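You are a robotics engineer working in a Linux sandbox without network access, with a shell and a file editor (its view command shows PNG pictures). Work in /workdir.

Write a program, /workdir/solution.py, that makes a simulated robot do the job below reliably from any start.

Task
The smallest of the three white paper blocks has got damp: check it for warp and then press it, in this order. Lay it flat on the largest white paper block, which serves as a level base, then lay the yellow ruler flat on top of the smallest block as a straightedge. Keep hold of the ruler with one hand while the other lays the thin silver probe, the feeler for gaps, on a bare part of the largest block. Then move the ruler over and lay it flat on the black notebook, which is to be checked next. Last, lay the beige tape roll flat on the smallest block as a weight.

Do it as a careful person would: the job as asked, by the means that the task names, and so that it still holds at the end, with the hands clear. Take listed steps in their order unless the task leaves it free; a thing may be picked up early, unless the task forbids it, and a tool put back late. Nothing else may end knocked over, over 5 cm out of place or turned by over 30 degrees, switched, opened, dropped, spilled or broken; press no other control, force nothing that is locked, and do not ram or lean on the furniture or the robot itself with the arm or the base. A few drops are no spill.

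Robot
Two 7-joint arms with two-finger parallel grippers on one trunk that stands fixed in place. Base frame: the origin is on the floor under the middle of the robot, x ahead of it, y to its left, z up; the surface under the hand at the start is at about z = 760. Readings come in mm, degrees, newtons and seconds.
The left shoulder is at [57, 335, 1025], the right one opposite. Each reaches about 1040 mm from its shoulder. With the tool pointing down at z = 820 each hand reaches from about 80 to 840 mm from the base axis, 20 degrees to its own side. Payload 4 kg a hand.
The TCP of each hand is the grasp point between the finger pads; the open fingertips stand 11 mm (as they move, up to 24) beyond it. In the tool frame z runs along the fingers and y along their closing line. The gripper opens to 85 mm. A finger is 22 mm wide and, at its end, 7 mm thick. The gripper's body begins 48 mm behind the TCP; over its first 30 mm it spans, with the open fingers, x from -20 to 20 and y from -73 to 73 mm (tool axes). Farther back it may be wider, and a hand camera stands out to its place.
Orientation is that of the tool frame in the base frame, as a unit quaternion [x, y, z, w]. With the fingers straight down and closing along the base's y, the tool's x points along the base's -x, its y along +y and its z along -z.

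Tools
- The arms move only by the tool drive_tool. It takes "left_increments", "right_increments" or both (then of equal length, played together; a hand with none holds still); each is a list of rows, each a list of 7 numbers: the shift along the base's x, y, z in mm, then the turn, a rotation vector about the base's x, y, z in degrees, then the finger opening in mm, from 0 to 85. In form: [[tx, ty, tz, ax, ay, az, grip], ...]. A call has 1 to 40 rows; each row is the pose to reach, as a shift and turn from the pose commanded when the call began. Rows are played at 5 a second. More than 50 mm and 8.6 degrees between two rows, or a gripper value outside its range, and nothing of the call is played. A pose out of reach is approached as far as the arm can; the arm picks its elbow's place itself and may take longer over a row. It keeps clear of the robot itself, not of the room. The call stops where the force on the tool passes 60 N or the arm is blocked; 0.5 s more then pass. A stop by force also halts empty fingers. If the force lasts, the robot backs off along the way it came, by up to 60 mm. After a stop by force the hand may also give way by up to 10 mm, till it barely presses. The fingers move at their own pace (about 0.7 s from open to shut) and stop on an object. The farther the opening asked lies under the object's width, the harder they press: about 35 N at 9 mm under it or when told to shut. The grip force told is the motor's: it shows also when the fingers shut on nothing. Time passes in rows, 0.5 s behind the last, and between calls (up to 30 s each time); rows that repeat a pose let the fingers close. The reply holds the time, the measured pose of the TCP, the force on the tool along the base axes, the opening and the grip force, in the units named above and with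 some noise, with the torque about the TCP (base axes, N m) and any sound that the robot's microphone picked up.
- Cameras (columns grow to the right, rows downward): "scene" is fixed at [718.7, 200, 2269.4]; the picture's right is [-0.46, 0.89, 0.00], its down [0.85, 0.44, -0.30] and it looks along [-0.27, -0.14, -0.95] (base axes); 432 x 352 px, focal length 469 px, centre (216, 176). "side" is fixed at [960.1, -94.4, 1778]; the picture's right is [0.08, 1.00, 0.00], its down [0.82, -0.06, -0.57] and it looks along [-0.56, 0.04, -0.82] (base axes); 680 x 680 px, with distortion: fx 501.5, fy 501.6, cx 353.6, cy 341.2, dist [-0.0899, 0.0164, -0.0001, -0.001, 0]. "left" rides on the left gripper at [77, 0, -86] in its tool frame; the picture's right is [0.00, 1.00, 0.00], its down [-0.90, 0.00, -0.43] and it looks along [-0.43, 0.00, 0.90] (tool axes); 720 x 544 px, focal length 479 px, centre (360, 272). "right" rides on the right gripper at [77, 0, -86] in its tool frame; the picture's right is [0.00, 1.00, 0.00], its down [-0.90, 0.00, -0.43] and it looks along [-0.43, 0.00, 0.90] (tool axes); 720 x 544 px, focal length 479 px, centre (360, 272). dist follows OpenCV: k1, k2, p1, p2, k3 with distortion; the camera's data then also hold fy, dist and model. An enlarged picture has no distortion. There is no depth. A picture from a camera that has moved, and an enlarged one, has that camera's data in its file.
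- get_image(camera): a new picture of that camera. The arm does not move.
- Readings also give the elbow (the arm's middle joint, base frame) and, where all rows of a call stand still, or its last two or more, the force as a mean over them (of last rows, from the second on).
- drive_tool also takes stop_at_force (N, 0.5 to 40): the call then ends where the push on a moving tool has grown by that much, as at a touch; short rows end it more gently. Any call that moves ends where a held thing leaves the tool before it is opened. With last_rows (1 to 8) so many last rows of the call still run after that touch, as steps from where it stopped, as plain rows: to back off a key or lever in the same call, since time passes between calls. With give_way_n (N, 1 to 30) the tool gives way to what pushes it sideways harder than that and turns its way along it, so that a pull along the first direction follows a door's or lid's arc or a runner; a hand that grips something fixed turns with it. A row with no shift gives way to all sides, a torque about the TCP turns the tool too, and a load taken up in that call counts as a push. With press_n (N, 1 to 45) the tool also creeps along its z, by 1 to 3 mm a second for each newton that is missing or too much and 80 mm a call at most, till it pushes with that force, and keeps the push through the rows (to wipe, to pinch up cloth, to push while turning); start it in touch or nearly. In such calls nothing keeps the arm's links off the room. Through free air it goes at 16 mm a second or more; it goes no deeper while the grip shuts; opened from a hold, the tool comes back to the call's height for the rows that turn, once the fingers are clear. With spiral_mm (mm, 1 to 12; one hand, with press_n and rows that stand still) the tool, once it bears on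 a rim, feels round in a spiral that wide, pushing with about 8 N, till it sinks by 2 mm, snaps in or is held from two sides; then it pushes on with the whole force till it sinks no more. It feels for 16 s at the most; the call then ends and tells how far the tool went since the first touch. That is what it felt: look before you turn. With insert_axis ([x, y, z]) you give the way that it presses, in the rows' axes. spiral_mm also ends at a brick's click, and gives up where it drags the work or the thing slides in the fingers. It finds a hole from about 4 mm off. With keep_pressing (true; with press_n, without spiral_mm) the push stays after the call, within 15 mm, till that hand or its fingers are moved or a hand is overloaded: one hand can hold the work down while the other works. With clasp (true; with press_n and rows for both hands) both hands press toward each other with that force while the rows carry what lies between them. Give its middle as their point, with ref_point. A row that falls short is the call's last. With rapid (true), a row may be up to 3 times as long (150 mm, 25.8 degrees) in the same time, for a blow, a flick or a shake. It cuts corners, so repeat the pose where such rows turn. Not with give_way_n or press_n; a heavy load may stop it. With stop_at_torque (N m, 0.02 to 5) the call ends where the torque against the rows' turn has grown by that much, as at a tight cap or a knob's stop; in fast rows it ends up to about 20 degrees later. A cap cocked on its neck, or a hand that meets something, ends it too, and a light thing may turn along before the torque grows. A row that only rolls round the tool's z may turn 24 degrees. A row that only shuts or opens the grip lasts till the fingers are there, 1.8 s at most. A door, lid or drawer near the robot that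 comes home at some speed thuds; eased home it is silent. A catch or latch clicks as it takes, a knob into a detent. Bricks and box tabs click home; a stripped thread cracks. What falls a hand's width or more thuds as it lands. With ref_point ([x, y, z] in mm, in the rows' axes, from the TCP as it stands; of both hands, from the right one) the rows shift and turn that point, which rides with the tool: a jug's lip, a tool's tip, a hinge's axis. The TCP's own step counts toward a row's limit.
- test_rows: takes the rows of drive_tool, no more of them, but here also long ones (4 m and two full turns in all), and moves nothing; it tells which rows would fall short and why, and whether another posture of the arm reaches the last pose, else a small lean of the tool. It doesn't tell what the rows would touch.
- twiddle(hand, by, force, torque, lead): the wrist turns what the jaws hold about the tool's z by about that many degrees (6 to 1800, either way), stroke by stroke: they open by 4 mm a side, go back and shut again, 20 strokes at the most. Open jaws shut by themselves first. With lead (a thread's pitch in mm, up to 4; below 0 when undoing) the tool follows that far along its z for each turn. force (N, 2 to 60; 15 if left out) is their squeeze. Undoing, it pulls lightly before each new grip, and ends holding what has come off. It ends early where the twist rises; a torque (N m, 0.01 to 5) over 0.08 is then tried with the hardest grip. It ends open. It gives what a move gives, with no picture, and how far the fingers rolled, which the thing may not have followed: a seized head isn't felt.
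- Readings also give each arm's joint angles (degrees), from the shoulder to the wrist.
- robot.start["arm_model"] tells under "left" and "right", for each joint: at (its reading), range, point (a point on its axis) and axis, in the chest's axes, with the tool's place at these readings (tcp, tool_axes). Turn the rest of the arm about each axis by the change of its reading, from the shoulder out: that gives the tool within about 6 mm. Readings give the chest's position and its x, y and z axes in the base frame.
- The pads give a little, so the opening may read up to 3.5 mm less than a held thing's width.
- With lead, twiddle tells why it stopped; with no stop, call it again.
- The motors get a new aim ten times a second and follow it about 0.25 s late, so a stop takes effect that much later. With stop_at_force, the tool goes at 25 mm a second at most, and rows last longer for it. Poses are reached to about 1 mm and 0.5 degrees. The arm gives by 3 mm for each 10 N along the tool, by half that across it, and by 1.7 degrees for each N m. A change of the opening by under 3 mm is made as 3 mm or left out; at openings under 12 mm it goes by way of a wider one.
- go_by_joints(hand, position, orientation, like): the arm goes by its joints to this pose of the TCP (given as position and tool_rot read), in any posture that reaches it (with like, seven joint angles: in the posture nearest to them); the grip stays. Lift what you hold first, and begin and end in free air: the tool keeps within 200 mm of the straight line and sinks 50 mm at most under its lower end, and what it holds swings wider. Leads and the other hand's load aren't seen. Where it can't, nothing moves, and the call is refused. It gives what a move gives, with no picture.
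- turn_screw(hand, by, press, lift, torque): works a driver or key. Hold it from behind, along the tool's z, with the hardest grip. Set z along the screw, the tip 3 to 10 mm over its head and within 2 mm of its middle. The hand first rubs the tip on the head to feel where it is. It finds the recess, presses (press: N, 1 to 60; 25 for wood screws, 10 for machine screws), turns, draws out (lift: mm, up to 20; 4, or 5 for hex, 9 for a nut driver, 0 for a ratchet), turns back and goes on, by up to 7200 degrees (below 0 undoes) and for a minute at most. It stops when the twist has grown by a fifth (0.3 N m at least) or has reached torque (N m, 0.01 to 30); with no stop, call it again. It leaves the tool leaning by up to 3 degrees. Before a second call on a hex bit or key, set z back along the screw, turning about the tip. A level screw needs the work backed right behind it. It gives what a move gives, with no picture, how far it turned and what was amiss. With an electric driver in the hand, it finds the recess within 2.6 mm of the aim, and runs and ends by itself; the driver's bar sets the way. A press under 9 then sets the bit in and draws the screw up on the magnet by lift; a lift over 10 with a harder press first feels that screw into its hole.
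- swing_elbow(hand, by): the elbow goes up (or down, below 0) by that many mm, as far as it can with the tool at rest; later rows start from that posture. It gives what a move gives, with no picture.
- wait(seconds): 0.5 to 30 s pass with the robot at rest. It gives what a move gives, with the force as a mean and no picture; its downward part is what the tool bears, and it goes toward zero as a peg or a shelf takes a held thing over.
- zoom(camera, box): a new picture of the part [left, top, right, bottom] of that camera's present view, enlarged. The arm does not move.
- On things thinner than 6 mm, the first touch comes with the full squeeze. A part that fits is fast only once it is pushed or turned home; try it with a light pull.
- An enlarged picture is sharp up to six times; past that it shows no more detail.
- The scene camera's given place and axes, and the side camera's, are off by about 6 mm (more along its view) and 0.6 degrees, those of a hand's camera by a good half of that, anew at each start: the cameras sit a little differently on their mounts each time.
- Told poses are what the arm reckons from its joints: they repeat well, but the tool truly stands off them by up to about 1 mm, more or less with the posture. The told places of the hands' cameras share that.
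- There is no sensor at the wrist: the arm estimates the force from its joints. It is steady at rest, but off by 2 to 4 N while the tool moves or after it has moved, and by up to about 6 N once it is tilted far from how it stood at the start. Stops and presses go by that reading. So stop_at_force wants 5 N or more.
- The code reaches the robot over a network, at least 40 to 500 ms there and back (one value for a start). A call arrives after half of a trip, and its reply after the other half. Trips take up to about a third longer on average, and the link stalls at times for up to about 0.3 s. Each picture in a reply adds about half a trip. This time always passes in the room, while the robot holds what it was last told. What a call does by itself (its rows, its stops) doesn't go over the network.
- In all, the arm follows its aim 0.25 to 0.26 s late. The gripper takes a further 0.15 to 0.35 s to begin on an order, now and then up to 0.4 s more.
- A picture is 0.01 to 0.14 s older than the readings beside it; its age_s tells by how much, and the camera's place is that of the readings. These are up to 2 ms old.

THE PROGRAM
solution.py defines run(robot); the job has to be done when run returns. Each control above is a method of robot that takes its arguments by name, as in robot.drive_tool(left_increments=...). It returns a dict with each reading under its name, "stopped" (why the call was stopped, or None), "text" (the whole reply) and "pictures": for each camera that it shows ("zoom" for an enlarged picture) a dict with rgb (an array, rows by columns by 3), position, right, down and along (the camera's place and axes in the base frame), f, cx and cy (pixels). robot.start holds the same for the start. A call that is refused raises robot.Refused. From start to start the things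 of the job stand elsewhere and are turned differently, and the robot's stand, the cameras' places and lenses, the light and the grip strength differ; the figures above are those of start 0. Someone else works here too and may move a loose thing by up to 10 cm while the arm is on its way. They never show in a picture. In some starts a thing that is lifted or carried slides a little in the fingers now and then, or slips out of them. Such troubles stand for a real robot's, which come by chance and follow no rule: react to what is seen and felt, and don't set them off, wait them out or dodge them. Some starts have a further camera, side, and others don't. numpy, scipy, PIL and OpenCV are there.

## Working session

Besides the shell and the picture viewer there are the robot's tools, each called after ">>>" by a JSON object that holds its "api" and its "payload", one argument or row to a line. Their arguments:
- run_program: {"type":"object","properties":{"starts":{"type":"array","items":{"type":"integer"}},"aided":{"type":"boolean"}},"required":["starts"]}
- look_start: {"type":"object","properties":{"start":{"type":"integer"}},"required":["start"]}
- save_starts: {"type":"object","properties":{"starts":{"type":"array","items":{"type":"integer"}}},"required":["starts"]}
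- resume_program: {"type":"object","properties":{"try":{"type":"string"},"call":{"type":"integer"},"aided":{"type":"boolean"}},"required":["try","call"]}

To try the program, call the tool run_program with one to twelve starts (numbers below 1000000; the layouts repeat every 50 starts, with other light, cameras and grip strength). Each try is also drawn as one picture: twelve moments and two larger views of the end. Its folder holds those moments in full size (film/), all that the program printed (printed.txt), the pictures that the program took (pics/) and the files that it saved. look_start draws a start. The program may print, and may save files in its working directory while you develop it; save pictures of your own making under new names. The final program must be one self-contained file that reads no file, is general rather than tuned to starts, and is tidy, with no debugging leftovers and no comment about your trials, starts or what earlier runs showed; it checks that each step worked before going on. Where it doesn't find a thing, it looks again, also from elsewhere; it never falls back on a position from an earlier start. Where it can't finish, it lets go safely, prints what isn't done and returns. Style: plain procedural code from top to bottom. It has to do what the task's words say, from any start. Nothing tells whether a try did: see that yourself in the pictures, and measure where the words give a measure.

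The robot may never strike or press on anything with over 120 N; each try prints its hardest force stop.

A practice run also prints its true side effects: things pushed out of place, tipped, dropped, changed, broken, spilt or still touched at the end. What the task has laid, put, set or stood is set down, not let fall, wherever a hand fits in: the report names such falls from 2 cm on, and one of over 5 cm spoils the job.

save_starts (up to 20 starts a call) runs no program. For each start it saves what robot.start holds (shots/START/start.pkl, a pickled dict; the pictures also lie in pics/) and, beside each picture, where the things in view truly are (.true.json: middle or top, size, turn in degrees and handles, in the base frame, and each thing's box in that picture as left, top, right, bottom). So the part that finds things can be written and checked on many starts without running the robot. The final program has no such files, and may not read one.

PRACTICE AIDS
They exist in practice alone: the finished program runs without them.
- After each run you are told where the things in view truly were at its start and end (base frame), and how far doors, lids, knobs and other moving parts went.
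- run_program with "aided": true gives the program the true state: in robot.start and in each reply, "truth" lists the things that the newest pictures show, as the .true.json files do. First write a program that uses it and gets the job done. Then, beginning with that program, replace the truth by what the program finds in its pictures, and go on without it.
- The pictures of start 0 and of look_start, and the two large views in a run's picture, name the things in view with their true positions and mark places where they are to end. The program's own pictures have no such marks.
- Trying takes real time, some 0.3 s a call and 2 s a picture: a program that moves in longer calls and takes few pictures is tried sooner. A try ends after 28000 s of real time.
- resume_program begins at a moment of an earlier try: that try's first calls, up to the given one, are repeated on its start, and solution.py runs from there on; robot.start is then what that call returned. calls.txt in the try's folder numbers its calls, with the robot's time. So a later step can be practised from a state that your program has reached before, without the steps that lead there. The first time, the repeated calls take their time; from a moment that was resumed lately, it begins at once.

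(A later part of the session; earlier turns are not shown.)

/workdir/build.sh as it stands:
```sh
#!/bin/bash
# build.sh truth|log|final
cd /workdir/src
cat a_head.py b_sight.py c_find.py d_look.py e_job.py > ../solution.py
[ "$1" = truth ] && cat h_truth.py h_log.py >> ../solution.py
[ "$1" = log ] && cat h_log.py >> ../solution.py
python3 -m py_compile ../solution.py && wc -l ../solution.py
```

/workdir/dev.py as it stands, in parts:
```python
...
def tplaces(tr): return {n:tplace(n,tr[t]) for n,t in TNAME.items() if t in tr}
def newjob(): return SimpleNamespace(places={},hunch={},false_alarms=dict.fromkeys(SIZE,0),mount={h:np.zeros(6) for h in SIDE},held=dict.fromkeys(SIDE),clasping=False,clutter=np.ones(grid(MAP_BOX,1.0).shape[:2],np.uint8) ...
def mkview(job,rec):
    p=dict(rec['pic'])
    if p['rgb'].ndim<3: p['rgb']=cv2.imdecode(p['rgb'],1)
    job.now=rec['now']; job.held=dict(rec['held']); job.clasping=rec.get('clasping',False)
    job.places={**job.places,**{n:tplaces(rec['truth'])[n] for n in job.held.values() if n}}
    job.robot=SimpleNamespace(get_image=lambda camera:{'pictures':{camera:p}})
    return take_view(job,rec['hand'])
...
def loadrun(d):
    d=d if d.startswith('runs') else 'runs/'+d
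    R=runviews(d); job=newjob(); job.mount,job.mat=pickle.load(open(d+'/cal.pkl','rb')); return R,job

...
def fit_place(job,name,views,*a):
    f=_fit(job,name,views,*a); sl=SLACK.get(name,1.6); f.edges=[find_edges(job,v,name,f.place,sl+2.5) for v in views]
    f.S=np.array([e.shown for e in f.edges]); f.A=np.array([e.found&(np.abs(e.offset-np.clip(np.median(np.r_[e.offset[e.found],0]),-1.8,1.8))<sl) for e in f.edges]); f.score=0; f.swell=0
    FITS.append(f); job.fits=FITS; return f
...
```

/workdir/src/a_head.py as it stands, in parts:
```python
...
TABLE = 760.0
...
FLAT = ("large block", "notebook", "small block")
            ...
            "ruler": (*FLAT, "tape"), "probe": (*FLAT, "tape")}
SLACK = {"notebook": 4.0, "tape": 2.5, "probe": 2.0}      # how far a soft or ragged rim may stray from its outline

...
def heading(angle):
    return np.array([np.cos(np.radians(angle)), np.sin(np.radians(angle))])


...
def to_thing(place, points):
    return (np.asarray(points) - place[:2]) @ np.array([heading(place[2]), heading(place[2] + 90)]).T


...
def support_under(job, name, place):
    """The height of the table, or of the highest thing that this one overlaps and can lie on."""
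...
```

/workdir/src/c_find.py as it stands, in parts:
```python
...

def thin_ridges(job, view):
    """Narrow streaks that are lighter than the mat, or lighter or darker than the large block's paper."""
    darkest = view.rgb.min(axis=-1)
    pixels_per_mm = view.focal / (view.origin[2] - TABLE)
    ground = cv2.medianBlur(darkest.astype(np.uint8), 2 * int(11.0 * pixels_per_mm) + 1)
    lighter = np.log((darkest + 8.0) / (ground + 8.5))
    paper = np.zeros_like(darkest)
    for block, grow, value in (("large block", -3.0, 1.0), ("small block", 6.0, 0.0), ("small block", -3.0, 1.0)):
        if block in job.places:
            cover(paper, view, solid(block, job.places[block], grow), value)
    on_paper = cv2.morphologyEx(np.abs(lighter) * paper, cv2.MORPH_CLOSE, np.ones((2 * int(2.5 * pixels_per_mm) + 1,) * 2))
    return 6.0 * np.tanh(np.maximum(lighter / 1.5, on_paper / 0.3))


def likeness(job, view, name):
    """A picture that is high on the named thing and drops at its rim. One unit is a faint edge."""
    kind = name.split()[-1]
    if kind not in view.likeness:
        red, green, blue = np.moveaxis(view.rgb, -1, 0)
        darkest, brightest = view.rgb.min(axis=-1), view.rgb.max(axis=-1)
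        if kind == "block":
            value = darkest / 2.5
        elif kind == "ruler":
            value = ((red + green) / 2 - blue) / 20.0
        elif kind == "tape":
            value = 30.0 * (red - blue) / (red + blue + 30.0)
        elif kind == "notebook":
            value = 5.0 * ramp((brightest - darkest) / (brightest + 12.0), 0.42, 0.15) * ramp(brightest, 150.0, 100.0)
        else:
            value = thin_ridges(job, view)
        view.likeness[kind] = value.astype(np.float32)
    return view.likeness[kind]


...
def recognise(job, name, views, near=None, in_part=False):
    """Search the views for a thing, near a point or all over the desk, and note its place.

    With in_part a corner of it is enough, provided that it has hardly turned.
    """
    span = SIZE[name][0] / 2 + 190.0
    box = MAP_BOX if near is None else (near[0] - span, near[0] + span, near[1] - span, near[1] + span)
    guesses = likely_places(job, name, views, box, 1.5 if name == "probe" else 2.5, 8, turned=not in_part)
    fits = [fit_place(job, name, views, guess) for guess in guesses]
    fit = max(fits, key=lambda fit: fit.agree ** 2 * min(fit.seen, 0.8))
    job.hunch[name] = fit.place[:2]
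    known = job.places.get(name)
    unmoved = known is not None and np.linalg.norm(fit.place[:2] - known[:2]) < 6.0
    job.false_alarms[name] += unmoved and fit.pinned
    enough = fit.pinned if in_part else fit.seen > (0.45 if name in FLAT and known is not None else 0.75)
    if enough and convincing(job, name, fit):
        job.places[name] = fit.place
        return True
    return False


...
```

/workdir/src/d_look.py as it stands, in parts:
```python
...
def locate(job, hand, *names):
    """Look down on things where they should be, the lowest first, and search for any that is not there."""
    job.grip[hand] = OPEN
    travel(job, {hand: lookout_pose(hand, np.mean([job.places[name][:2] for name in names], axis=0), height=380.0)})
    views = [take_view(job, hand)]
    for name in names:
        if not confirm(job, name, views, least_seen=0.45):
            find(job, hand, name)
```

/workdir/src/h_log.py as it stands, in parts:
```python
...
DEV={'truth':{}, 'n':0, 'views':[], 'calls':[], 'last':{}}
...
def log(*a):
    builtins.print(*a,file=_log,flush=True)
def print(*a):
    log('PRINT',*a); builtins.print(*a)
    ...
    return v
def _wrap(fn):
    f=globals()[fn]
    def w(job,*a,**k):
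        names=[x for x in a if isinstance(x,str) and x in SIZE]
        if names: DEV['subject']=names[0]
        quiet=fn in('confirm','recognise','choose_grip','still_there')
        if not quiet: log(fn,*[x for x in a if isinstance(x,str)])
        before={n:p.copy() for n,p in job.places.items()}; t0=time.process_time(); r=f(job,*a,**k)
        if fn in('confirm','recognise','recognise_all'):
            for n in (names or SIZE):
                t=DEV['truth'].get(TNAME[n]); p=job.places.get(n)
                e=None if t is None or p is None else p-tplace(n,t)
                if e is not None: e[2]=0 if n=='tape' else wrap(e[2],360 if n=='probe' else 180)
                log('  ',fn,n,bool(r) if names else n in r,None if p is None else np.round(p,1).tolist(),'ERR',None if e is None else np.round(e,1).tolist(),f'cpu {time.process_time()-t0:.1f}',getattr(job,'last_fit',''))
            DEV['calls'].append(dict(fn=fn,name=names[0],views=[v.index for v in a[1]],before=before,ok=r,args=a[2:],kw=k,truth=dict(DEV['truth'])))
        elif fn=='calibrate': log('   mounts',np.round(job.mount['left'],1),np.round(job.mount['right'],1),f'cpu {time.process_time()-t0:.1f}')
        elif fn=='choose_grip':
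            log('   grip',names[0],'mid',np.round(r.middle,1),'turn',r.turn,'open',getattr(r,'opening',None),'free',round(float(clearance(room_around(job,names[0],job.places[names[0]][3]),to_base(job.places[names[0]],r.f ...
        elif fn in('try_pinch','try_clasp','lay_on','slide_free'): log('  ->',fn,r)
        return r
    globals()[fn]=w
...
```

```bash
cd /workdir && cat > t_pp.py <<'E'
from t_conf import *
import dev
C=[]
for d in sorted(glob.glob('runs/0[01][07]*')):
    R,job=loadrun(d)
    for i,r in enumerate(R):
        T=tplaces(r['truth'])
        if 'probe' in T and 768<T['probe'][3]<773 and 'probe' not in r['held'].values() and r['hand']=='right':
            j=newjob(); j.mount,j.mat=job.mount,job.mat; j.places=T; v=mkview(j,r)
            for k in T:
                if k not in j.held.values(): T[k][3]=support_under(j,k,T[k])
            if fit_place(j,'probe',[v],T['probe']).seen>0.3: C.append((j,v,T['probe'],v.origin[2]>1000))
print(len(C),sum(c[3] for c in C))
src=open('src/c_find.py').read(); src=src[src.index('def thin_ridges'):src.index('def likeness')]
for sens,close,slack,ab in [(0.3,2.5,2,1),(0.5,2.5,2,1),(0.3,0,2,1),(0.3,0,2,0),(0.3,2.5,3,1),(0.5,2.5,3,1),(0.2,2.5,3,1),(0.3,1.5,3,0),(0.3,0,3,0),(0.3,0,3,1)]:
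    s=src.replace('on_paper / 0.3',f'on_paper / {sens}').replace('2.5 * pixels',f'{close} * pixels')
    if not ab: s=s.replace('np.abs(lighter)','-lighter')
    exec(s,G); SLACK['probe']=slack; rng=np.random.default_rng(0); P=[];N=[]
    for j,v,t,hi in C:
        v.likeness.clear(); f=fit_place(j,'probe',[v],t+[*rng.normal(0,1,2),0,0]); P.append((hi,f.agree,f.worst,np.abs(to_thing(t,f.place[:2]))[1]))
        for a in (0,45,90,135,180,270): N.append(fit_place(j,'probe',[v],t+[*(rng.uniform(30,90)*heading(t[2]+a+rng.normal(0,4))),0,0]).agree)
    P=np.array(P); print(sens,close,slack,ab,'hi',np.round(np.sort(P[P[:,0]==1,1])[:5],2),'lo',np.round(np.sort(P[P[:,0]==0,1])[:3],2),'worst',P[:,2].min().round(2),'lat',P[:,3].max().round(1),'neg',np.round(np.percentile(N,[80,90,95]),2))
E
time python3 t_pp.py
```

```text
37 21
0.3 2.5 2 1 hi [0.53 0.6  0.66 0.77 0.78] lo [0.77 0.83 0.85] worst 0.2 lat 5.3 neg [0.42 0.64 0.78]
0.5 2.5 2 1 hi [0.31 0.34 0.63 0.68 0.69] lo [0.81 0.83 0.84] worst 0.0 lat 5.3 neg [0.39 0.55 0.78]
0.3 0 2 1 hi [0.6  0.72 0.73 0.73 0.75] lo [0.78 0.87 0.87] worst 0.41 lat 5.3 neg [0.43 0.64 0.8 ]
0.3 0 2 0 hi [0.66 0.71 0.73 0.75 0.76] lo [0.74 0.86 0.89] worst 0.36 lat 5.3 neg [0.43 0.65 0.8 ]
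0.3 2.5 3 1 hi [0.56 0.67 0.74 0.79 0.82] lo [0.81 0.81 0.87] worst 0.25 lat 5.3 neg [0.47 0.67 0.9 ]
0.5 2.5 3 1 hi [0.34 0.37 0.63 0.68 0.7 ] lo [0.76 0.87 0.88] worst 0.0 lat 5.3 neg [0.41 0.6  0.91]
0.2 2.5 3 1 hi [0.67 0.74 0.85 0.85 0.86] lo [0.8  0.86 0.86] worst 0.41 lat 4.9 neg [0.47 0.65 0.85]
0.3 1.5 3 0 hi [0.72 0.75 0.78 0.78 0.81] lo [0.84 0.88 0.93] worst 0.53 lat 5.6 neg [0.47 0.69 0.9 ]
0.3 0 3 0 hi [0.76 0.77 0.77 0.78 0.81] lo [0.84 0.91 0.93] worst 0.5 lat 5.3 neg [0.46 0.67 0.9 ]
0.3 0 3 1 hi [0.66 0.76 0.76 0.76 0.76] lo [0.88 0.93 0.94] worst 0.5 lat 5.3 neg [0.47 0.67 0.9 ]
real	0m51.208s
user	0m50.323s
sys	0m1.032s
```

```bash
cd /workdir && python3 - <<'E'
p='src/c_find.py'; s=open(p).read()
s=s.replace('''    on_paper = cv2.morphologyEx(np.abs(lighter) * paper, cv2.MORPH_CLOSE, np.ones((2 * int(2.5 * pixels_per_mm) + 1,) * 2))
    return 6.0 * np.tanh(np.maximum(lighter / 1.5, on_paper / 0.3))''','''    return 6.0 * np.tanh(np.maximum(lighter / 1.5, -lighter * paper / 0.25))''')
s=s.replace('''    pixels_per_mm = view.focal / (view.origin[2] - TABLE)
    ground = cv2.medianBlur(darkest.astype(np.uint8), 2 * int(11.0 * pixels_per_mm) + 1)''','''    ground = cv2.medianBlur(darkest.astype(np.uint8), 2 * int(11.0 * view.focal / (view.origin[2] - TABLE)) + 1)''')
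s=s.replace('"""Narrow streaks that are lighter than the mat, or lighter or darker than the large block\'s paper."""','"""Narrow streaks that are lighter than their ground, or darker than the paper of a block."""')
s=s.replace('job.false_alarms[name] += unmoved and fit.pinned','job.false_alarms[name] += unmoved and fit.seen > 0.1')
open(p,'w').write(s)
p='src/a_head.py'; s=open(p).read(); s=s.replace('"probe": 2.0}','"probe": 2.3}'); open(p,'w').write(s)
p='src/d_look.py'; s=open(p).read(); s=s.replace('least_seen=0.45','least_seen=0.3'); open(p,'w').write(s)
p='src/c_find.py'; s=open(p).read(); s=s.replace('(0.45 if name in FLAT and known is not None else 0.75)','(0.35 if name in FLAT and known is not None else 0.75)'); open(p,'w').write(s)
p='src/h_log.py'; s=open(p).read()
s=s.replace("getattr(job,'last_fit',''))","DEV['fit'](job,n,a[1],fn))")
s=s.replace("def _wrap(fn):","""_fp=fit_place; FITS=[]
def fit_place(*a):
    f=_fp(*a); FITS.append(f); return f
def _fitinfo(job,n,views,fn):
    f=max(FITS,key=lambda fit: fit.agree ** 2 * min(fit.seen, 0.8)) if FITS else None; FITS.clear()
    return '' if f is None else f'seen {f.seen:.2f} agree {f.agree:.2f} worst {f.worst:.2f} pin {int(f.pinned)} at {np.round(f.place).tolist()}'
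DEV['fit']=_fitinfo
def _wrap(fn):""")
s=s.replace("        before={n:","        if fn in('confirm','recognise'): FITS.clear()\n        before={n:")
s=s.replace("elif fn=='calibrate': log(","elif fn=='calibrate': pickle.dump((job.mount,job.mat),open('cal.pkl','wb')); log(")
open(p,'w').write(s)
E
python3 t_survey.py '0[01][07]*' probe | cut -c1-120; ./build.sh log
```

```text
007_start1  probe       True  s1.00 a0.97 c0.00 w0.0 [0.4, 0.9, 0.4] | rival s0.71 a0.87 c0.00 | s1.00 a0.69 c0.00 4.8s
007_start11 probe       True  s1.00 a0.99 c0.00 w0.0 [0.5, -0.5, -0.1] | rival s1.00 a0.80 c0.00 | s1.00 a0.72 c0.00 4.4
007_start15 probe       True  s1.00 a0.95 c0.00 w0.0 [0.8, -2.0, -0.0] | rival s0.96 a0.80 c0.00 | s1.00 a0.77 c0.00 4.6
007_start23 probe       True  s1.00 a0.98 c0.00 w0.0 [0.6, -2.2, 0.1] | rival s1.00 a0.81 c0.00 | s1.00 a0.75 c0.00 4.5s
007_start6  probe       True  s1.00 a0.94 c0.00 w0.0 [-1.3, -1.6, 0.3] | rival s0.91 a0.83 c0.00 | s1.00 a0.75 c0.00 4.4
010_start10 probe       True  s1.00 a0.90 c0.00 w0.0 [0.8, -0.9, -0.0] | rival s1.00 a0.75 c0.00 | s1.00 a0.69 c0.00 4.7
010_start12 probe       True  s1.00 a0.98 c0.00 w0.0 [0.2, -0.4, -0.4] | rival s1.00 a0.77 c0.00 | s1.00 a0.74 c0.00 4.4
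010_start2  probe       True  s1.00 a0.93 c0.00 w0.0 [0.7, 0.4, -0.3] | rival s0.77 a0.79 c0.00 | s1.00 a0.73 c0.00 4.7s
010_start20 probe       True  s1.00 a0.99 c0.00 w0.0 [-0.0, -1.9, 0.4] | rival s1.00 a0.79 c0.00 | s1.00 a0.73 c0.00 4.7
010_start25 probe       True  s1.00 a0.95 c0.00 w0.0 [0.3, -0.6, 0.4] | rival s0.71 a0.84 c0.00 | s1.00 a0.72 c0.00 4.7s
010_start27 probe       True  s1.00 a0.91 c0.00 w0.0 [0.7, -1.7, -0.6] | rival s1.00 a0.69 c0.00 | s1.00 a0.69 c0.00 4.6
010_start3  probe       False s0.48 a0.94 c0.00 w0.0  | rival s0.68 a0.77 c0.00 | s0.68 a0.77 c0.00 4.5s
010_start8  probe       True  s0.80 a0.96 c0.00 w0.0 [-0.0, -0.0, 0.1] | rival s0.86 a0.82 c0.00 | s0.64 a0.91 c0.00 4.5
1326 ../solution.py
```

>>> {"api": "run_program", "payload": {
  "starts": [50,51,52,53,54,55,56,57],
  "aided": true
}}

```text
start 50: the program ran to its end; ended at 244 s after 144 calls; force stops 0; side effects: none; picture: runs/011_start50/film.png
truly, at the start (base frame, mm): postcard block middle [447.0, -120.0, 765.0], turned 1.0 degrees; large paper block middle [415.0, 67.0, 765.0], turned 175.0 degrees; ruler middle [510.0, 350.0, 761.0], turned -90.0 degrees; stirring probe middle [363.0, -321.0, 764.0], turned 160.0 degrees; notebook middle [379.0, 493.0, 766.0], turned 1.0 degrees; masking tape middle [420.0, -501.0, 772.0], turned 104.0 degrees; burnt sienna tube middle [628.0, -238.0, 768.0], turned -94.0 degrees; cerulean blue tube middle [634.0, -275.0, 768.0], turned -87.0 degrees; palette tin middle [630.0, -120.0, 767.0], turned -90.0 degrees; burnt sienna tube cap middle [665.0, -240.0, 770.0], turned -94.0 degrees; quinacridone gold half pan middle [648.0, 210.0, 765.0], turned 12.0 degrees; alizarin crimson half pan middle [658.0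, 159.0, 765.0], turned -91.0 degrees; naphthol red half pan middle [658.0, 180.0, 765.0], turned -92.0 degrees; ultramarine blue half pan middle [657.0, 132.0, 765.0], turned -84.0 degrees; french ultramarine half pan middle [653.0, 108.0, 765.0], turned -84.0 degrees; cerulean blue tube cap middle [671.0, -273.0, 770.0], turned -87.0 degrees
truly, at the end (base frame, mm): postcard block middle [466.0, -27.0, 775.0], turned -5.0 degrees; large paper block middle [435.0, -25.0, 765.0], turned 174.0 degrees; ruler middle [384.0, 504.0, 774.0], turned -98.0 degrees; stirring probe middle [334.0, -14.0, 773.0], turned 85.0 degrees; notebook middle [379.0, 493.0, 766.0], turned 1.0 degrees; masking tape middle [463.0, -29.0, 792.0], turned 105.0 degrees; watercolor block middle [645.0, 450.0, 765.0], turned -87.0 degrees; fine marker middle [634.0, -347.0, 765.0], turned -96.0 degrees; sponge middle [615.0, 605.0, 776.0]; pencil middle [660.0, -420.0, 764.0], turned 6.0 degrees; cerulean blue tube middle [634.0, -275.0, 768.0], turned -87.0 degrees; marker cap middle [684.0, -351.0, 765.0], turned -96.0 degrees; burnt sienna tube middle [628.0, -238.0, 768.0], turned -94.0 degrees; arylide yellow deep half pan middle [667.0, 267.0, 765.0], turned 4.0 degrees; round brush middle [743.0, 451.0, 764.0], turned 91.0 degrees; quinacridone burnt orange half pan middle [664.0, 225.0, 765.0], turned -55.0 degrees
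truly, parts that move: palette tin lid turns from 0 (shut) to 182 (open) degrees: 182 at the start, 182 to 182 on the way, 182 at the end
The ruler is not in the left hand.
The ruler is not in the left hand.
Done.

start 51: the program ran to its end; ended at 195 s after 125 calls; force stops 0; side effects: drawer ruler doesn't lie flat; picture: runs/011_start51/film.png
truly, at the start (base frame, mm): postcard block middle [525.0, -261.0, 765.0], turned -171.0 degrees; large paper block middle [434.0, 43.0, 765.0], turned -103.0 degrees; ruler middle [560.0, 350.0, 761.0], turned -90.0 degrees; stirring probe middle [573.0, -99.0, 764.0], turned 93.0 degrees; notebook middle [439.0, 411.0, 766.0], turned -171.0 degrees; masking tape middle [539.0, -467.0, 772.0], turned -114.0 degrees; fine marker middle [684.0, -347.0, 765.0], turned -96.0 degrees; cerulean blue tube middle [684.0, -275.0, 768.0], turned -87.0 degrees; burnt sienna tube middle [678.0, -238.0, 768.0], turned -94.0 degrees; cerulean blue tube cap middle [721.0, -273.0, 770.0], turned -87.0 degrees; burnt sienna tube cap middle [715.0, -240.0, 770.0], turned -94.0 degrees; pencil middle [710.0, -420.0, 764.0], turned 6.0 degrees; marker cap middle [734.0, -351.0, 765.0], turned -96.0 degrees; palette tin middle [680.0, -120.0, 767.0], turned -90.0 degrees; palette tin lid middle [753.0, -120.0, 766.0], turned to 182.0 degrees (shut 0.0, open 182.0); blank half pan middle [820.0, -248.0, 766.0], turned -60.0 degrees
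truly, at the end (base frame, mm): postcard block middle [474.0, 26.0, 775.0], turned 172.0 degrees; large paper block middle [462.0, -12.0, 765.0], turned -104.0 degrees; ruler middle [474.0, 87.0, 779.0], turned -175.0 degrees; stirring probe middle [436.0, -109.0, 773.0], turned 166.0 degrees; notebook middle [439.0, 411.0, 766.0], turned -171.0 degrees; masking tape middle [539.0, -467.0, 772.0], turned -114.0 degrees; watercolor block middle [695.0, 450.0, 765.0], turned -87.0 degrees; sponge middle [665.0, 605.0, 776.0]; fine marker middle [684.0, -347.0, 765.0], turned -96.0 degrees; pencil middle [710.0, -420.0, 764.0], turned 6.0 degrees; cerulean blue tube middle [684.0, -275.0, 768.0], turned -87.0 degrees; marker cap middle [734.0, -351.0, 765.0], turned -96.0 degrees; burnt sienna tube middle [678.0, -238.0, 768.0], turned -94.0 degrees; cerulean blue tube cap middle [721.0, -273.0, 770.0], turned -87.0 degrees; arylide yellow deep half pan middle [717.0, 267.0, 765.0], turned 4.0 degrees; burnt sienna tube cap middle [715.0, -240.0, 770.0], turned -94.0 degrees
truly, parts that move: palette tin lid turns from 0 (shut) to 182 (open) degrees: 182 at the start, 182 to 182 on the way, 182 at the end
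The ruler is not in the left hand.
The ruler is not in the left hand.
The ruler is not in the left hand.
Stopped: the ruler is not to be found. Not done: lay the ruler on the notebook; lay the tape on the small block.

start 52: the program ran to its end; ended at 220 s after 123 calls; force stops 0; side effects: none; picture: runs/011_start52/film.png
truly, at the start (base frame, mm): postcard block middle [467.0, -146.0, 765.0], turned 111.0 degrees; large paper block middle [416.0, 145.0, 765.0], turned 174.0 degrees; ruler middle [537.0, 421.0, 761.0], turned -89.0 degrees; stirring probe middle [566.0, -196.0, 764.0], turned 90.0 degrees; notebook middle [399.0, 452.0, 766.0], turned -5.0 degrees; masking tape middle [385.0, -353.0, 772.0], turned 76.0 degrees; burnt sienna tube middle [628.0, -188.0, 768.0], turned -94.0 degrees; cerulean blue tube middle [634.0, -225.0, 768.0], turned -87.0 degrees; burnt sienna tube cap middle [665.0, -190.0, 770.0], turned -94.0 degrees; fine marker middle [634.0, -297.0, 765.0], turned -96.0 degrees; cerulean blue tube cap middle [671.0, -223.0, 770.0], turned -87.0 degrees; palette tin middle [630.0, -70.0, 767.0], turned -90.0 degrees; quinacridone gold half pan middle [648.0, 260.0, 765.0], turned 12.0 degrees; alizarin crimson half pan middle [658.0, 209.0, 765.0], turned -91.0 degrees; naphthol red half pan middle [658.0, 230.0, 765.0], turned -92.0 degrees; marker cap middle [684.0, -302.0, 765.0], turned -96.0 degrees
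truly, at the end (base frame, mm): postcard block middle [457.0, 141.0, 775.0], turned 84.0 degrees; large paper block middle [416.0, 145.0, 765.0], turned 174.0 degrees; ruler middle [400.0, 451.0, 774.0], turned -95.0 degrees; stirring probe middle [317.0, 160.0, 773.0], turned 84.0 degrees; notebook middle [399.0, 452.0, 766.0], turned -5.0 degrees; masking tape middle [457.0, 141.0, 792.0], turned 78.0 degrees; watercolor block middle [645.0, 500.0, 765.0], turned -87.0 degrees; pencil middle [660.0, -370.0, 764.0], turned 6.0 degrees; fine marker middle [634.0, -297.0, 765.0], turned -96.0 degrees; sponge middle [615.0, 655.0, 776.0]; arylide yellow deep half pan middle [667.0, 316.0, 765.0], turned 4.0 degrees; quinacridone gold half pan middle [648.0, 260.0, 765.0], turned 12.0 degrees; quinacridone burnt orange half pan middle [664.0, 275.0, 765.0], turned -56.0 degrees; marker cap middle [684.0, -302.0, 765.0], turned -96.0 degrees; cerulean blue tube middle [634.0, -225.0, 768.0], turned -87.0 degrees; round brush middle [743.0, 501.0, 764.0], turned 91.0 degrees
truly, parts that move: palette tin lid turns from 0 (shut) to 182 (open) degrees: 182 at the start, 182 to 182 on the way, 182 at the end; scale tare button slides from 0 (shut) to 2 (open) mm: -0 at the start, -0 to -0 on the way, -0 at the end
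A hand met something beside the small block.
The ruler is not in the left hand.
Done.

start 53: the program ran to its end; ended at 224 s after 120 calls; force stops 0; side effects: none; picture: runs/011_start53/film.png
truly, at the start (base frame, mm): postcard block middle [575.0, -175.0, 765.0], turned -170.0 degrees; large paper block middle [523.0, 128.0, 765.0], turned 155.0 degrees; ruler middle [527.0, 438.0, 761.0], turned -142.0 degrees; stirring probe middle [643.0, -356.0, 764.0], turned 89.0 degrees; notebook middle [481.0, 647.0, 766.0], turned -87.0 degrees; masking tape middle [496.0, -342.0, 772.0], turned -32.0 degrees; burnt sienna tube middle [728.0, -188.0, 768.0], turned -94.0 degrees; palette tin middle [730.0, -70.0, 767.0], turned -90.0 degrees; cerulean blue tube middle [734.0, -225.0, 768.0], turned -87.0 degrees; burnt sienna tube cap middle [765.0, -190.0, 770.0], turned -94.0 degrees; fine marker middle [734.0, -297.0, 765.0], turned -96.0 degrees; cerulean blue tube cap middle [771.0, -223.0, 770.0], turned -87.0 degrees; quinacridone gold tube middle [734.0, 106.0, 766.0], turned 3.0 degrees; quinacridone gold half pan middle [748.0, 260.0, 765.0], turned 12.0 degrees; alizarin crimson half pan middle [758.0, 209.0, 765.0], turned -91.0 degrees; naphthol red half pan middle [758.0, 230.0, 765.0], turned -92.0 degrees
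truly, at the end (base frame, mm): postcard block middle [485.0, 139.0, 775.0], turned 157.0 degrees; large paper block middle [523.0, 128.0, 765.0], turned 155.0 degrees; ruler middle [470.0, 645.0, 774.0], turned 3.0 degrees; stirring probe middle [612.0, 87.0, 773.0], turned 65.0 degrees; notebook middle [481.0, 647.0, 766.0], turned -87.0 degrees; masking tape middle [482.0, 136.0, 792.0], turned -31.0 degrees; watercolor block middle [745.0, 500.0, 765.0], turned -87.0 degrees; pencil middle [760.0, -370.0, 764.0], turned 6.0 degrees; sponge middle [715.0, 655.0, 776.0]; fine marker middle [734.0, -297.0, 765.0], turned -96.0 degrees; arylide yellow deep half pan middle [767.0, 316.0, 765.0], turned 4.0 degrees; quinacridone gold half pan middle [748.0, 260.0, 765.0], turned 12.0 degrees; quinacridone burnt orange half pan middle [764.0, 275.0, 765.0], turned -56.0 degrees; cerulean blue tube middle [734.0, -225.0, 768.0], turned -87.0 degrees; marker cap middle [784.0, -302.0, 765.0], turned -96.0 degrees; quinacridone red half pan middle [767.0, 249.0, 765.0], turned -98.0 degrees
truly, parts that move: palette tin lid turns from 0 (shut) to 182 (open) degrees: 182 at the start, 182 to 182 on the way, 182 at the end
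The ruler is not in the left hand.
Done.

start 54: the program ran to its end; ended at 111 s after 66 calls; force stops 0; side effects: none; picture: runs/011_start54/film.png
truly, at the start (base frame, mm): postcard block middle [508.0, -185.0, 765.0], turned -166.0 degrees; large paper block middle [530.0, 50.0, 765.0], turned -90.0 degrees; ruler middle [610.0, 350.0, 761.0], turned -90.0 degrees; stirring probe middle [654.0, -239.0, 764.0], turned -81.0 degrees; notebook middle [490.0, 370.0, 766.0], turned 0.0 degrees; masking tape middle [521.0, -464.0, 772.0], turned -143.0 degrees; quinacridone gold half pan middle [748.0, 210.0, 765.0], turned 12.0 degrees; quinacridone gold tube middle [734.0, 56.0, 766.0], turned 3.0 degrees; naphthol red half pan middle [758.0, 180.0, 765.0], turned -92.0 degrees; alizarin crimson half pan middle [758.0, 159.0, 765.0], turned -91.0 degrees; ultramarine blue half pan middle [757.0, 132.0, 765.0], turned -84.0 degrees; french ultramarine half pan middle [753.0, 108.0, 765.0], turned -84.0 degrees; quinacridone red half pan middle [766.0, 200.0, 765.0], turned -98.0 degrees; quinacridone burnt orange half pan middle [764.0, 225.0, 765.0], turned -55.0 degrees; sap green half pan middle [755.0, 88.0, 765.0], turned -92.0 degrees; leaf green half pan middle [755.0, 65.0, 765.0], turned -88.0 degrees
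truly, at the end (base frame, mm): postcard block middle [508.0, -185.0, 765.0], turned -166.0 degrees; large paper block middle [530.0, 50.0, 765.0], turned -90.0 degrees; ruler middle [610.0, 350.0, 761.0], turned -90.0 degrees; stirring probe middle [654.0, -239.0, 764.0], turned -81.0 degrees; notebook middle [490.0, 370.0, 766.0], turned 0.0 degrees; masking tape middle [521.0, -464.0, 772.0], turned -143.0 degrees; sponge middle [715.0, 605.0, 776.0]; watercolor block middle [745.0, 450.0, 765.0], turned -87.0 degrees; fine marker middle [734.0, -347.0, 765.0], turned -96.0 degrees; pencil middle [760.0, -420.0, 764.0], turned 6.0 degrees; cerulean blue tube middle [734.0, -275.0, 768.0], turned -87.0 degrees; burnt sienna tube middle [728.0, -238.0, 768.0], turned -94.0 degrees; marker cap middle [784.0, -351.0, 765.0], turned -96.0 degrees; cerulean blue tube cap middle [771.0, -273.0, 770.0], turned -87.0 degrees; arylide yellow deep half pan middle [767.0, 267.0, 765.0], turned 4.0 degrees; burnt sienna tube cap middle [765.0, -240.0, 770.0], turned -94.0 degrees
truly, parts that move: palette tin lid turns from 0 (shut) to 182 (open) degrees: 182 at the start, 182 to 182 on the way, 182 at the end
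Stopped: the small block could not be laid on the large one. Not done: lay the small block on the large one; hold the ruler on it and lay the probe; lay the ruler on the notebook; lay the tape on the small block.

start 55: the program ran to its end; ended at 183 s after 108 calls; force stops 0; side effects: none; picture: runs/011_start55/film.png
truly, at the start (base frame, mm): postcard block middle [432.0, -184.0, 765.0], turned 32.0 degrees; large paper block middle [493.0, 96.0, 765.0], turned 179.0 degrees; ruler middle [560.0, 350.0, 761.0], turned -90.0 degrees; stirring probe middle [572.0, -196.0, 764.0], turned 86.0 degrees; notebook middle [426.0, 353.0, 766.0], turned 179.0 degrees; masking tape middle [524.0, -362.0, 772.0], turned 101.0 degrees; palette tin middle [680.0, -120.0, 767.0], turned -90.0 degrees; burnt sienna tube middle [678.0, -238.0, 768.0], turned -94.0 degrees; cerulean blue tube middle [684.0, -275.0, 768.0], turned -87.0 degrees; burnt sienna tube cap middle [715.0, -240.0, 770.0], turned -94.0 degrees; cerulean blue tube cap middle [721.0, -273.0, 770.0], turned -87.0 degrees; quinacridone gold half pan middle [698.0, 210.0, 765.0], turned 12.0 degrees; palette tin lid middle [753.0, -120.0, 766.0], turned to 182.0 degrees (shut 0.0, open 182.0); naphthol red half pan middle [708.0, 180.0, 765.0], turned -92.0 degrees; fine marker middle [684.0, -347.0, 765.0], turned -96.0 degrees; quinacridone burnt orange half pan middle [714.0, 225.0, 765.0], turned -56.0 degrees
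truly, at the end (base frame, mm): postcard block middle [526.0, 90.0, 775.0], turned -1.0 degrees; large paper block middle [493.0, 96.0, 765.0], turned 179.0 degrees; ruler middle [425.0, 351.0, 774.0], turned -91.0 degrees; stirring probe middle [394.0, 101.0, 773.0], turned 90.0 degrees; notebook middle [426.0, 353.0, 766.0], turned 179.0 degrees; masking tape middle [526.0, 89.0, 792.0], turned 99.0 degrees; watercolor block middle [695.0, 450.0, 765.0], turned -87.0 degrees; sponge middle [665.0, 605.0, 776.0]; fine marker middle [684.0, -347.0, 765.0], turned -96.0 degrees; pencil middle [710.0, -420.0, 764.0], turned 6.0 degrees; cerulean blue tube middle [684.0, -275.0, 768.0], turned -87.0 degrees; marker cap middle [734.0, -352.0, 765.0], turned -96.0 degrees; burnt sienna tube middle [678.0, -238.0, 768.0], turned -94.0 degrees; cerulean blue tube cap middle [721.0, -273.0, 770.0], turned -87.0 degrees; arylide yellow deep half pan middle [717.0, 266.0, 765.0], turned 4.0 degrees; burnt sienna tube cap middle [715.0, -240.0, 770.0], turned -94.0 degrees
truly, parts that move: palette tin lid turns from 0 (shut) to 182 (open) degrees: 182 at the start, 182 to 182 on the way, 182 at the end
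The ruler is not in the left hand.
Done.

start 56: the program ran to its end; ended at 166 s after 94 calls; force stops 1, the hardest at 60 N; side effects: none; picture: runs/011_start56/film.png
truly, at the start (base frame, mm): postcard block middle [432.0, -255.0, 765.0], turned 60.0 degrees; large paper block middle [440.0, -5.0, 765.0], turned 88.0 degrees; ruler middle [560.0, 300.0, 761.0], turned -90.0 degrees; stirring probe middle [609.0, -277.0, 764.0], turned -79.0 degrees; notebook middle [457.0, 409.0, 766.0], turned 3.0 degrees; masking tape middle [435.0, -476.0, 772.0], turned -89.0 degrees; burnt sienna tube middle [678.0, -288.0, 768.0], turned -94.0 degrees; cerulean blue tube middle [684.0, -325.0, 768.0], turned -87.0 degrees; burnt sienna tube cap middle [715.0, -290.0, 770.0], turned -94.0 degrees; palette tin middle [680.0, -170.0, 767.0], turned -90.0 degrees; fine marker middle [684.0, -397.0, 765.0], turned -96.0 degrees; cerulean blue tube cap middle [721.0, -323.0, 770.0], turned -87.0 degrees; palette tin lid middle [753.0, -170.0, 766.0], turned to 182.0 degrees (shut 0.0, open 182.0); marker cap middle [734.0, -401.0, 765.0], turned -96.0 degrees; pencil middle [710.0, -470.0, 764.0], turned 6.0 degrees; quinacridone gold tube middle [684.0, 6.0, 766.0], turned 3.0 degrees
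truly, at the end (base frame, mm): postcard block middle [442.0, 38.0, 775.0], turned 86.0 degrees; large paper block middle [440.0, -5.0, 765.0], turned 88.0 degrees; ruler middle [460.0, 408.0, 774.0], turned -87.0 degrees; stirring probe middle [437.0, -104.0, 773.0], turned -2.0 degrees; notebook middle [457.0, 409.0, 766.0], turned 3.0 degrees; masking tape middle [442.0, 38.0, 792.0], turned -89.0 degrees; sponge middle [665.0, 555.0, 776.0]; fine marker middle [684.0, -397.0, 765.0], turned -96.0 degrees; watercolor block middle [695.0, 400.0, 765.0], turned -87.0 degrees; pencil middle [710.0, -470.0, 764.0], turned 6.0 degrees; cerulean blue tube middle [684.0, -325.0, 768.0], turned -87.0 degrees; burnt sienna tube middle [678.0, -288.0, 768.0], turned -94.0 degrees; marker cap middle [734.0, -401.0, 765.0], turned -96.0 degrees; cerulean blue tube cap middle [721.0, -323.0, 770.0], turned -87.0 degrees; burnt sienna tube cap middle [715.0, -290.0, 770.0], turned -94.0 degrees; round brush middle [793.0, 401.0, 764.0], turned 91.0 degrees
truly, parts that move: palette tin lid turns from 0 (shut) to 182 (open) degrees: 182 at the start, 182 to 182 on the way, 182 at the end
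Done.

start 57: the program ran to its end; ended at 89 s after 46 calls; force stops 0; side effects: none; picture: runs/011_start57/film.png
truly, at the start (base frame, mm): postcard block middle [405.0, -248.0, 765.0], turned -104.0 degrees; large paper block middle [410.0, 17.0, 765.0], turned 171.0 degrees; ruler middle [523.0, 389.0, 761.0], turned 83.0 degrees; stirring probe middle [510.0, -200.0, 764.0], turned -90.0 degrees; notebook middle [365.0, 363.0, 766.0], turned -7.0 degrees; masking tape middle [369.0, -428.0, 772.0], turned -83.0 degrees; burnt sienna tube middle [628.0, -238.0, 768.0], turned -94.0 degrees; palette tin middle [630.0, -120.0, 767.0], turned -90.0 degrees; cerulean blue tube middle [634.0, -275.0, 768.0], turned -87.0 degrees; burnt sienna tube cap middle [665.0, -240.0, 770.0], turned -94.0 degrees; cerulean blue tube cap middle [671.0, -273.0, 770.0], turned -87.0 degrees; palette tin lid middle [703.0, -120.0, 766.0], turned to 182.0 degrees (shut 0.0, open 182.0); fine marker middle [634.0, -347.0, 765.0], turned -96.0 degrees; quinacridone gold tube middle [634.0, 56.0, 766.0], turned 3.0 degrees; french ultramarine half pan middle [653.0, 108.0, 765.0], turned -84.0 degrees; ultramarine blue half pan middle [657.0, 132.0, 765.0], turned -84.0 degrees
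truly, at the end (base frame, mm): postcard block middle [405.0, -248.0, 765.0], turned -104.0 degrees; large paper block middle [410.0, 17.0, 765.0], turned 171.0 degrees; ruler middle [523.0, 389.0, 761.0], turned 83.0 degrees; stirring probe middle [510.0, -200.0, 764.0], turned -90.0 degrees; notebook middle [365.0, 363.0, 766.0], turned -7.0 degrees; masking tape middle [369.0, -428.0, 772.0], turned -83.0 degrees; watercolor block middle [645.0, 450.0, 765.0], turned -87.0 degrees; sponge middle [615.0, 605.0, 776.0]; fine marker middle [634.0, -347.0, 765.0], turned -96.0 degrees; pencil middle [660.0, -420.0, 764.0], turned 6.0 degrees; cerulean blue tube middle [634.0, -275.0, 768.0], turned -87.0 degrees; marker cap middle [684.0, -352.0, 765.0], turned -96.0 degrees; burnt sienna tube middle [628.0, -238.0, 768.0], turned -94.0 degrees; cerulean blue tube cap middle [671.0, -273.0, 770.0], turned -87.0 degrees; arylide yellow deep half pan middle [667.0, 266.0, 765.0], turned 4.0 degrees; round brush middle [743.0, 451.0, 764.0], turned 91.0 degrees
truly, parts that move: palette tin lid turns from 0 (shut) to 182 (open) degrees: 182 at the start, 182 to 182 on the way, 182 at the end
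Stopped: the small block could not be laid on the large one. Not done: lay the small block on the large one; hold the ruler on it and lay the probe; lay the ruler on the notebook; lay the tape on the small block.
```

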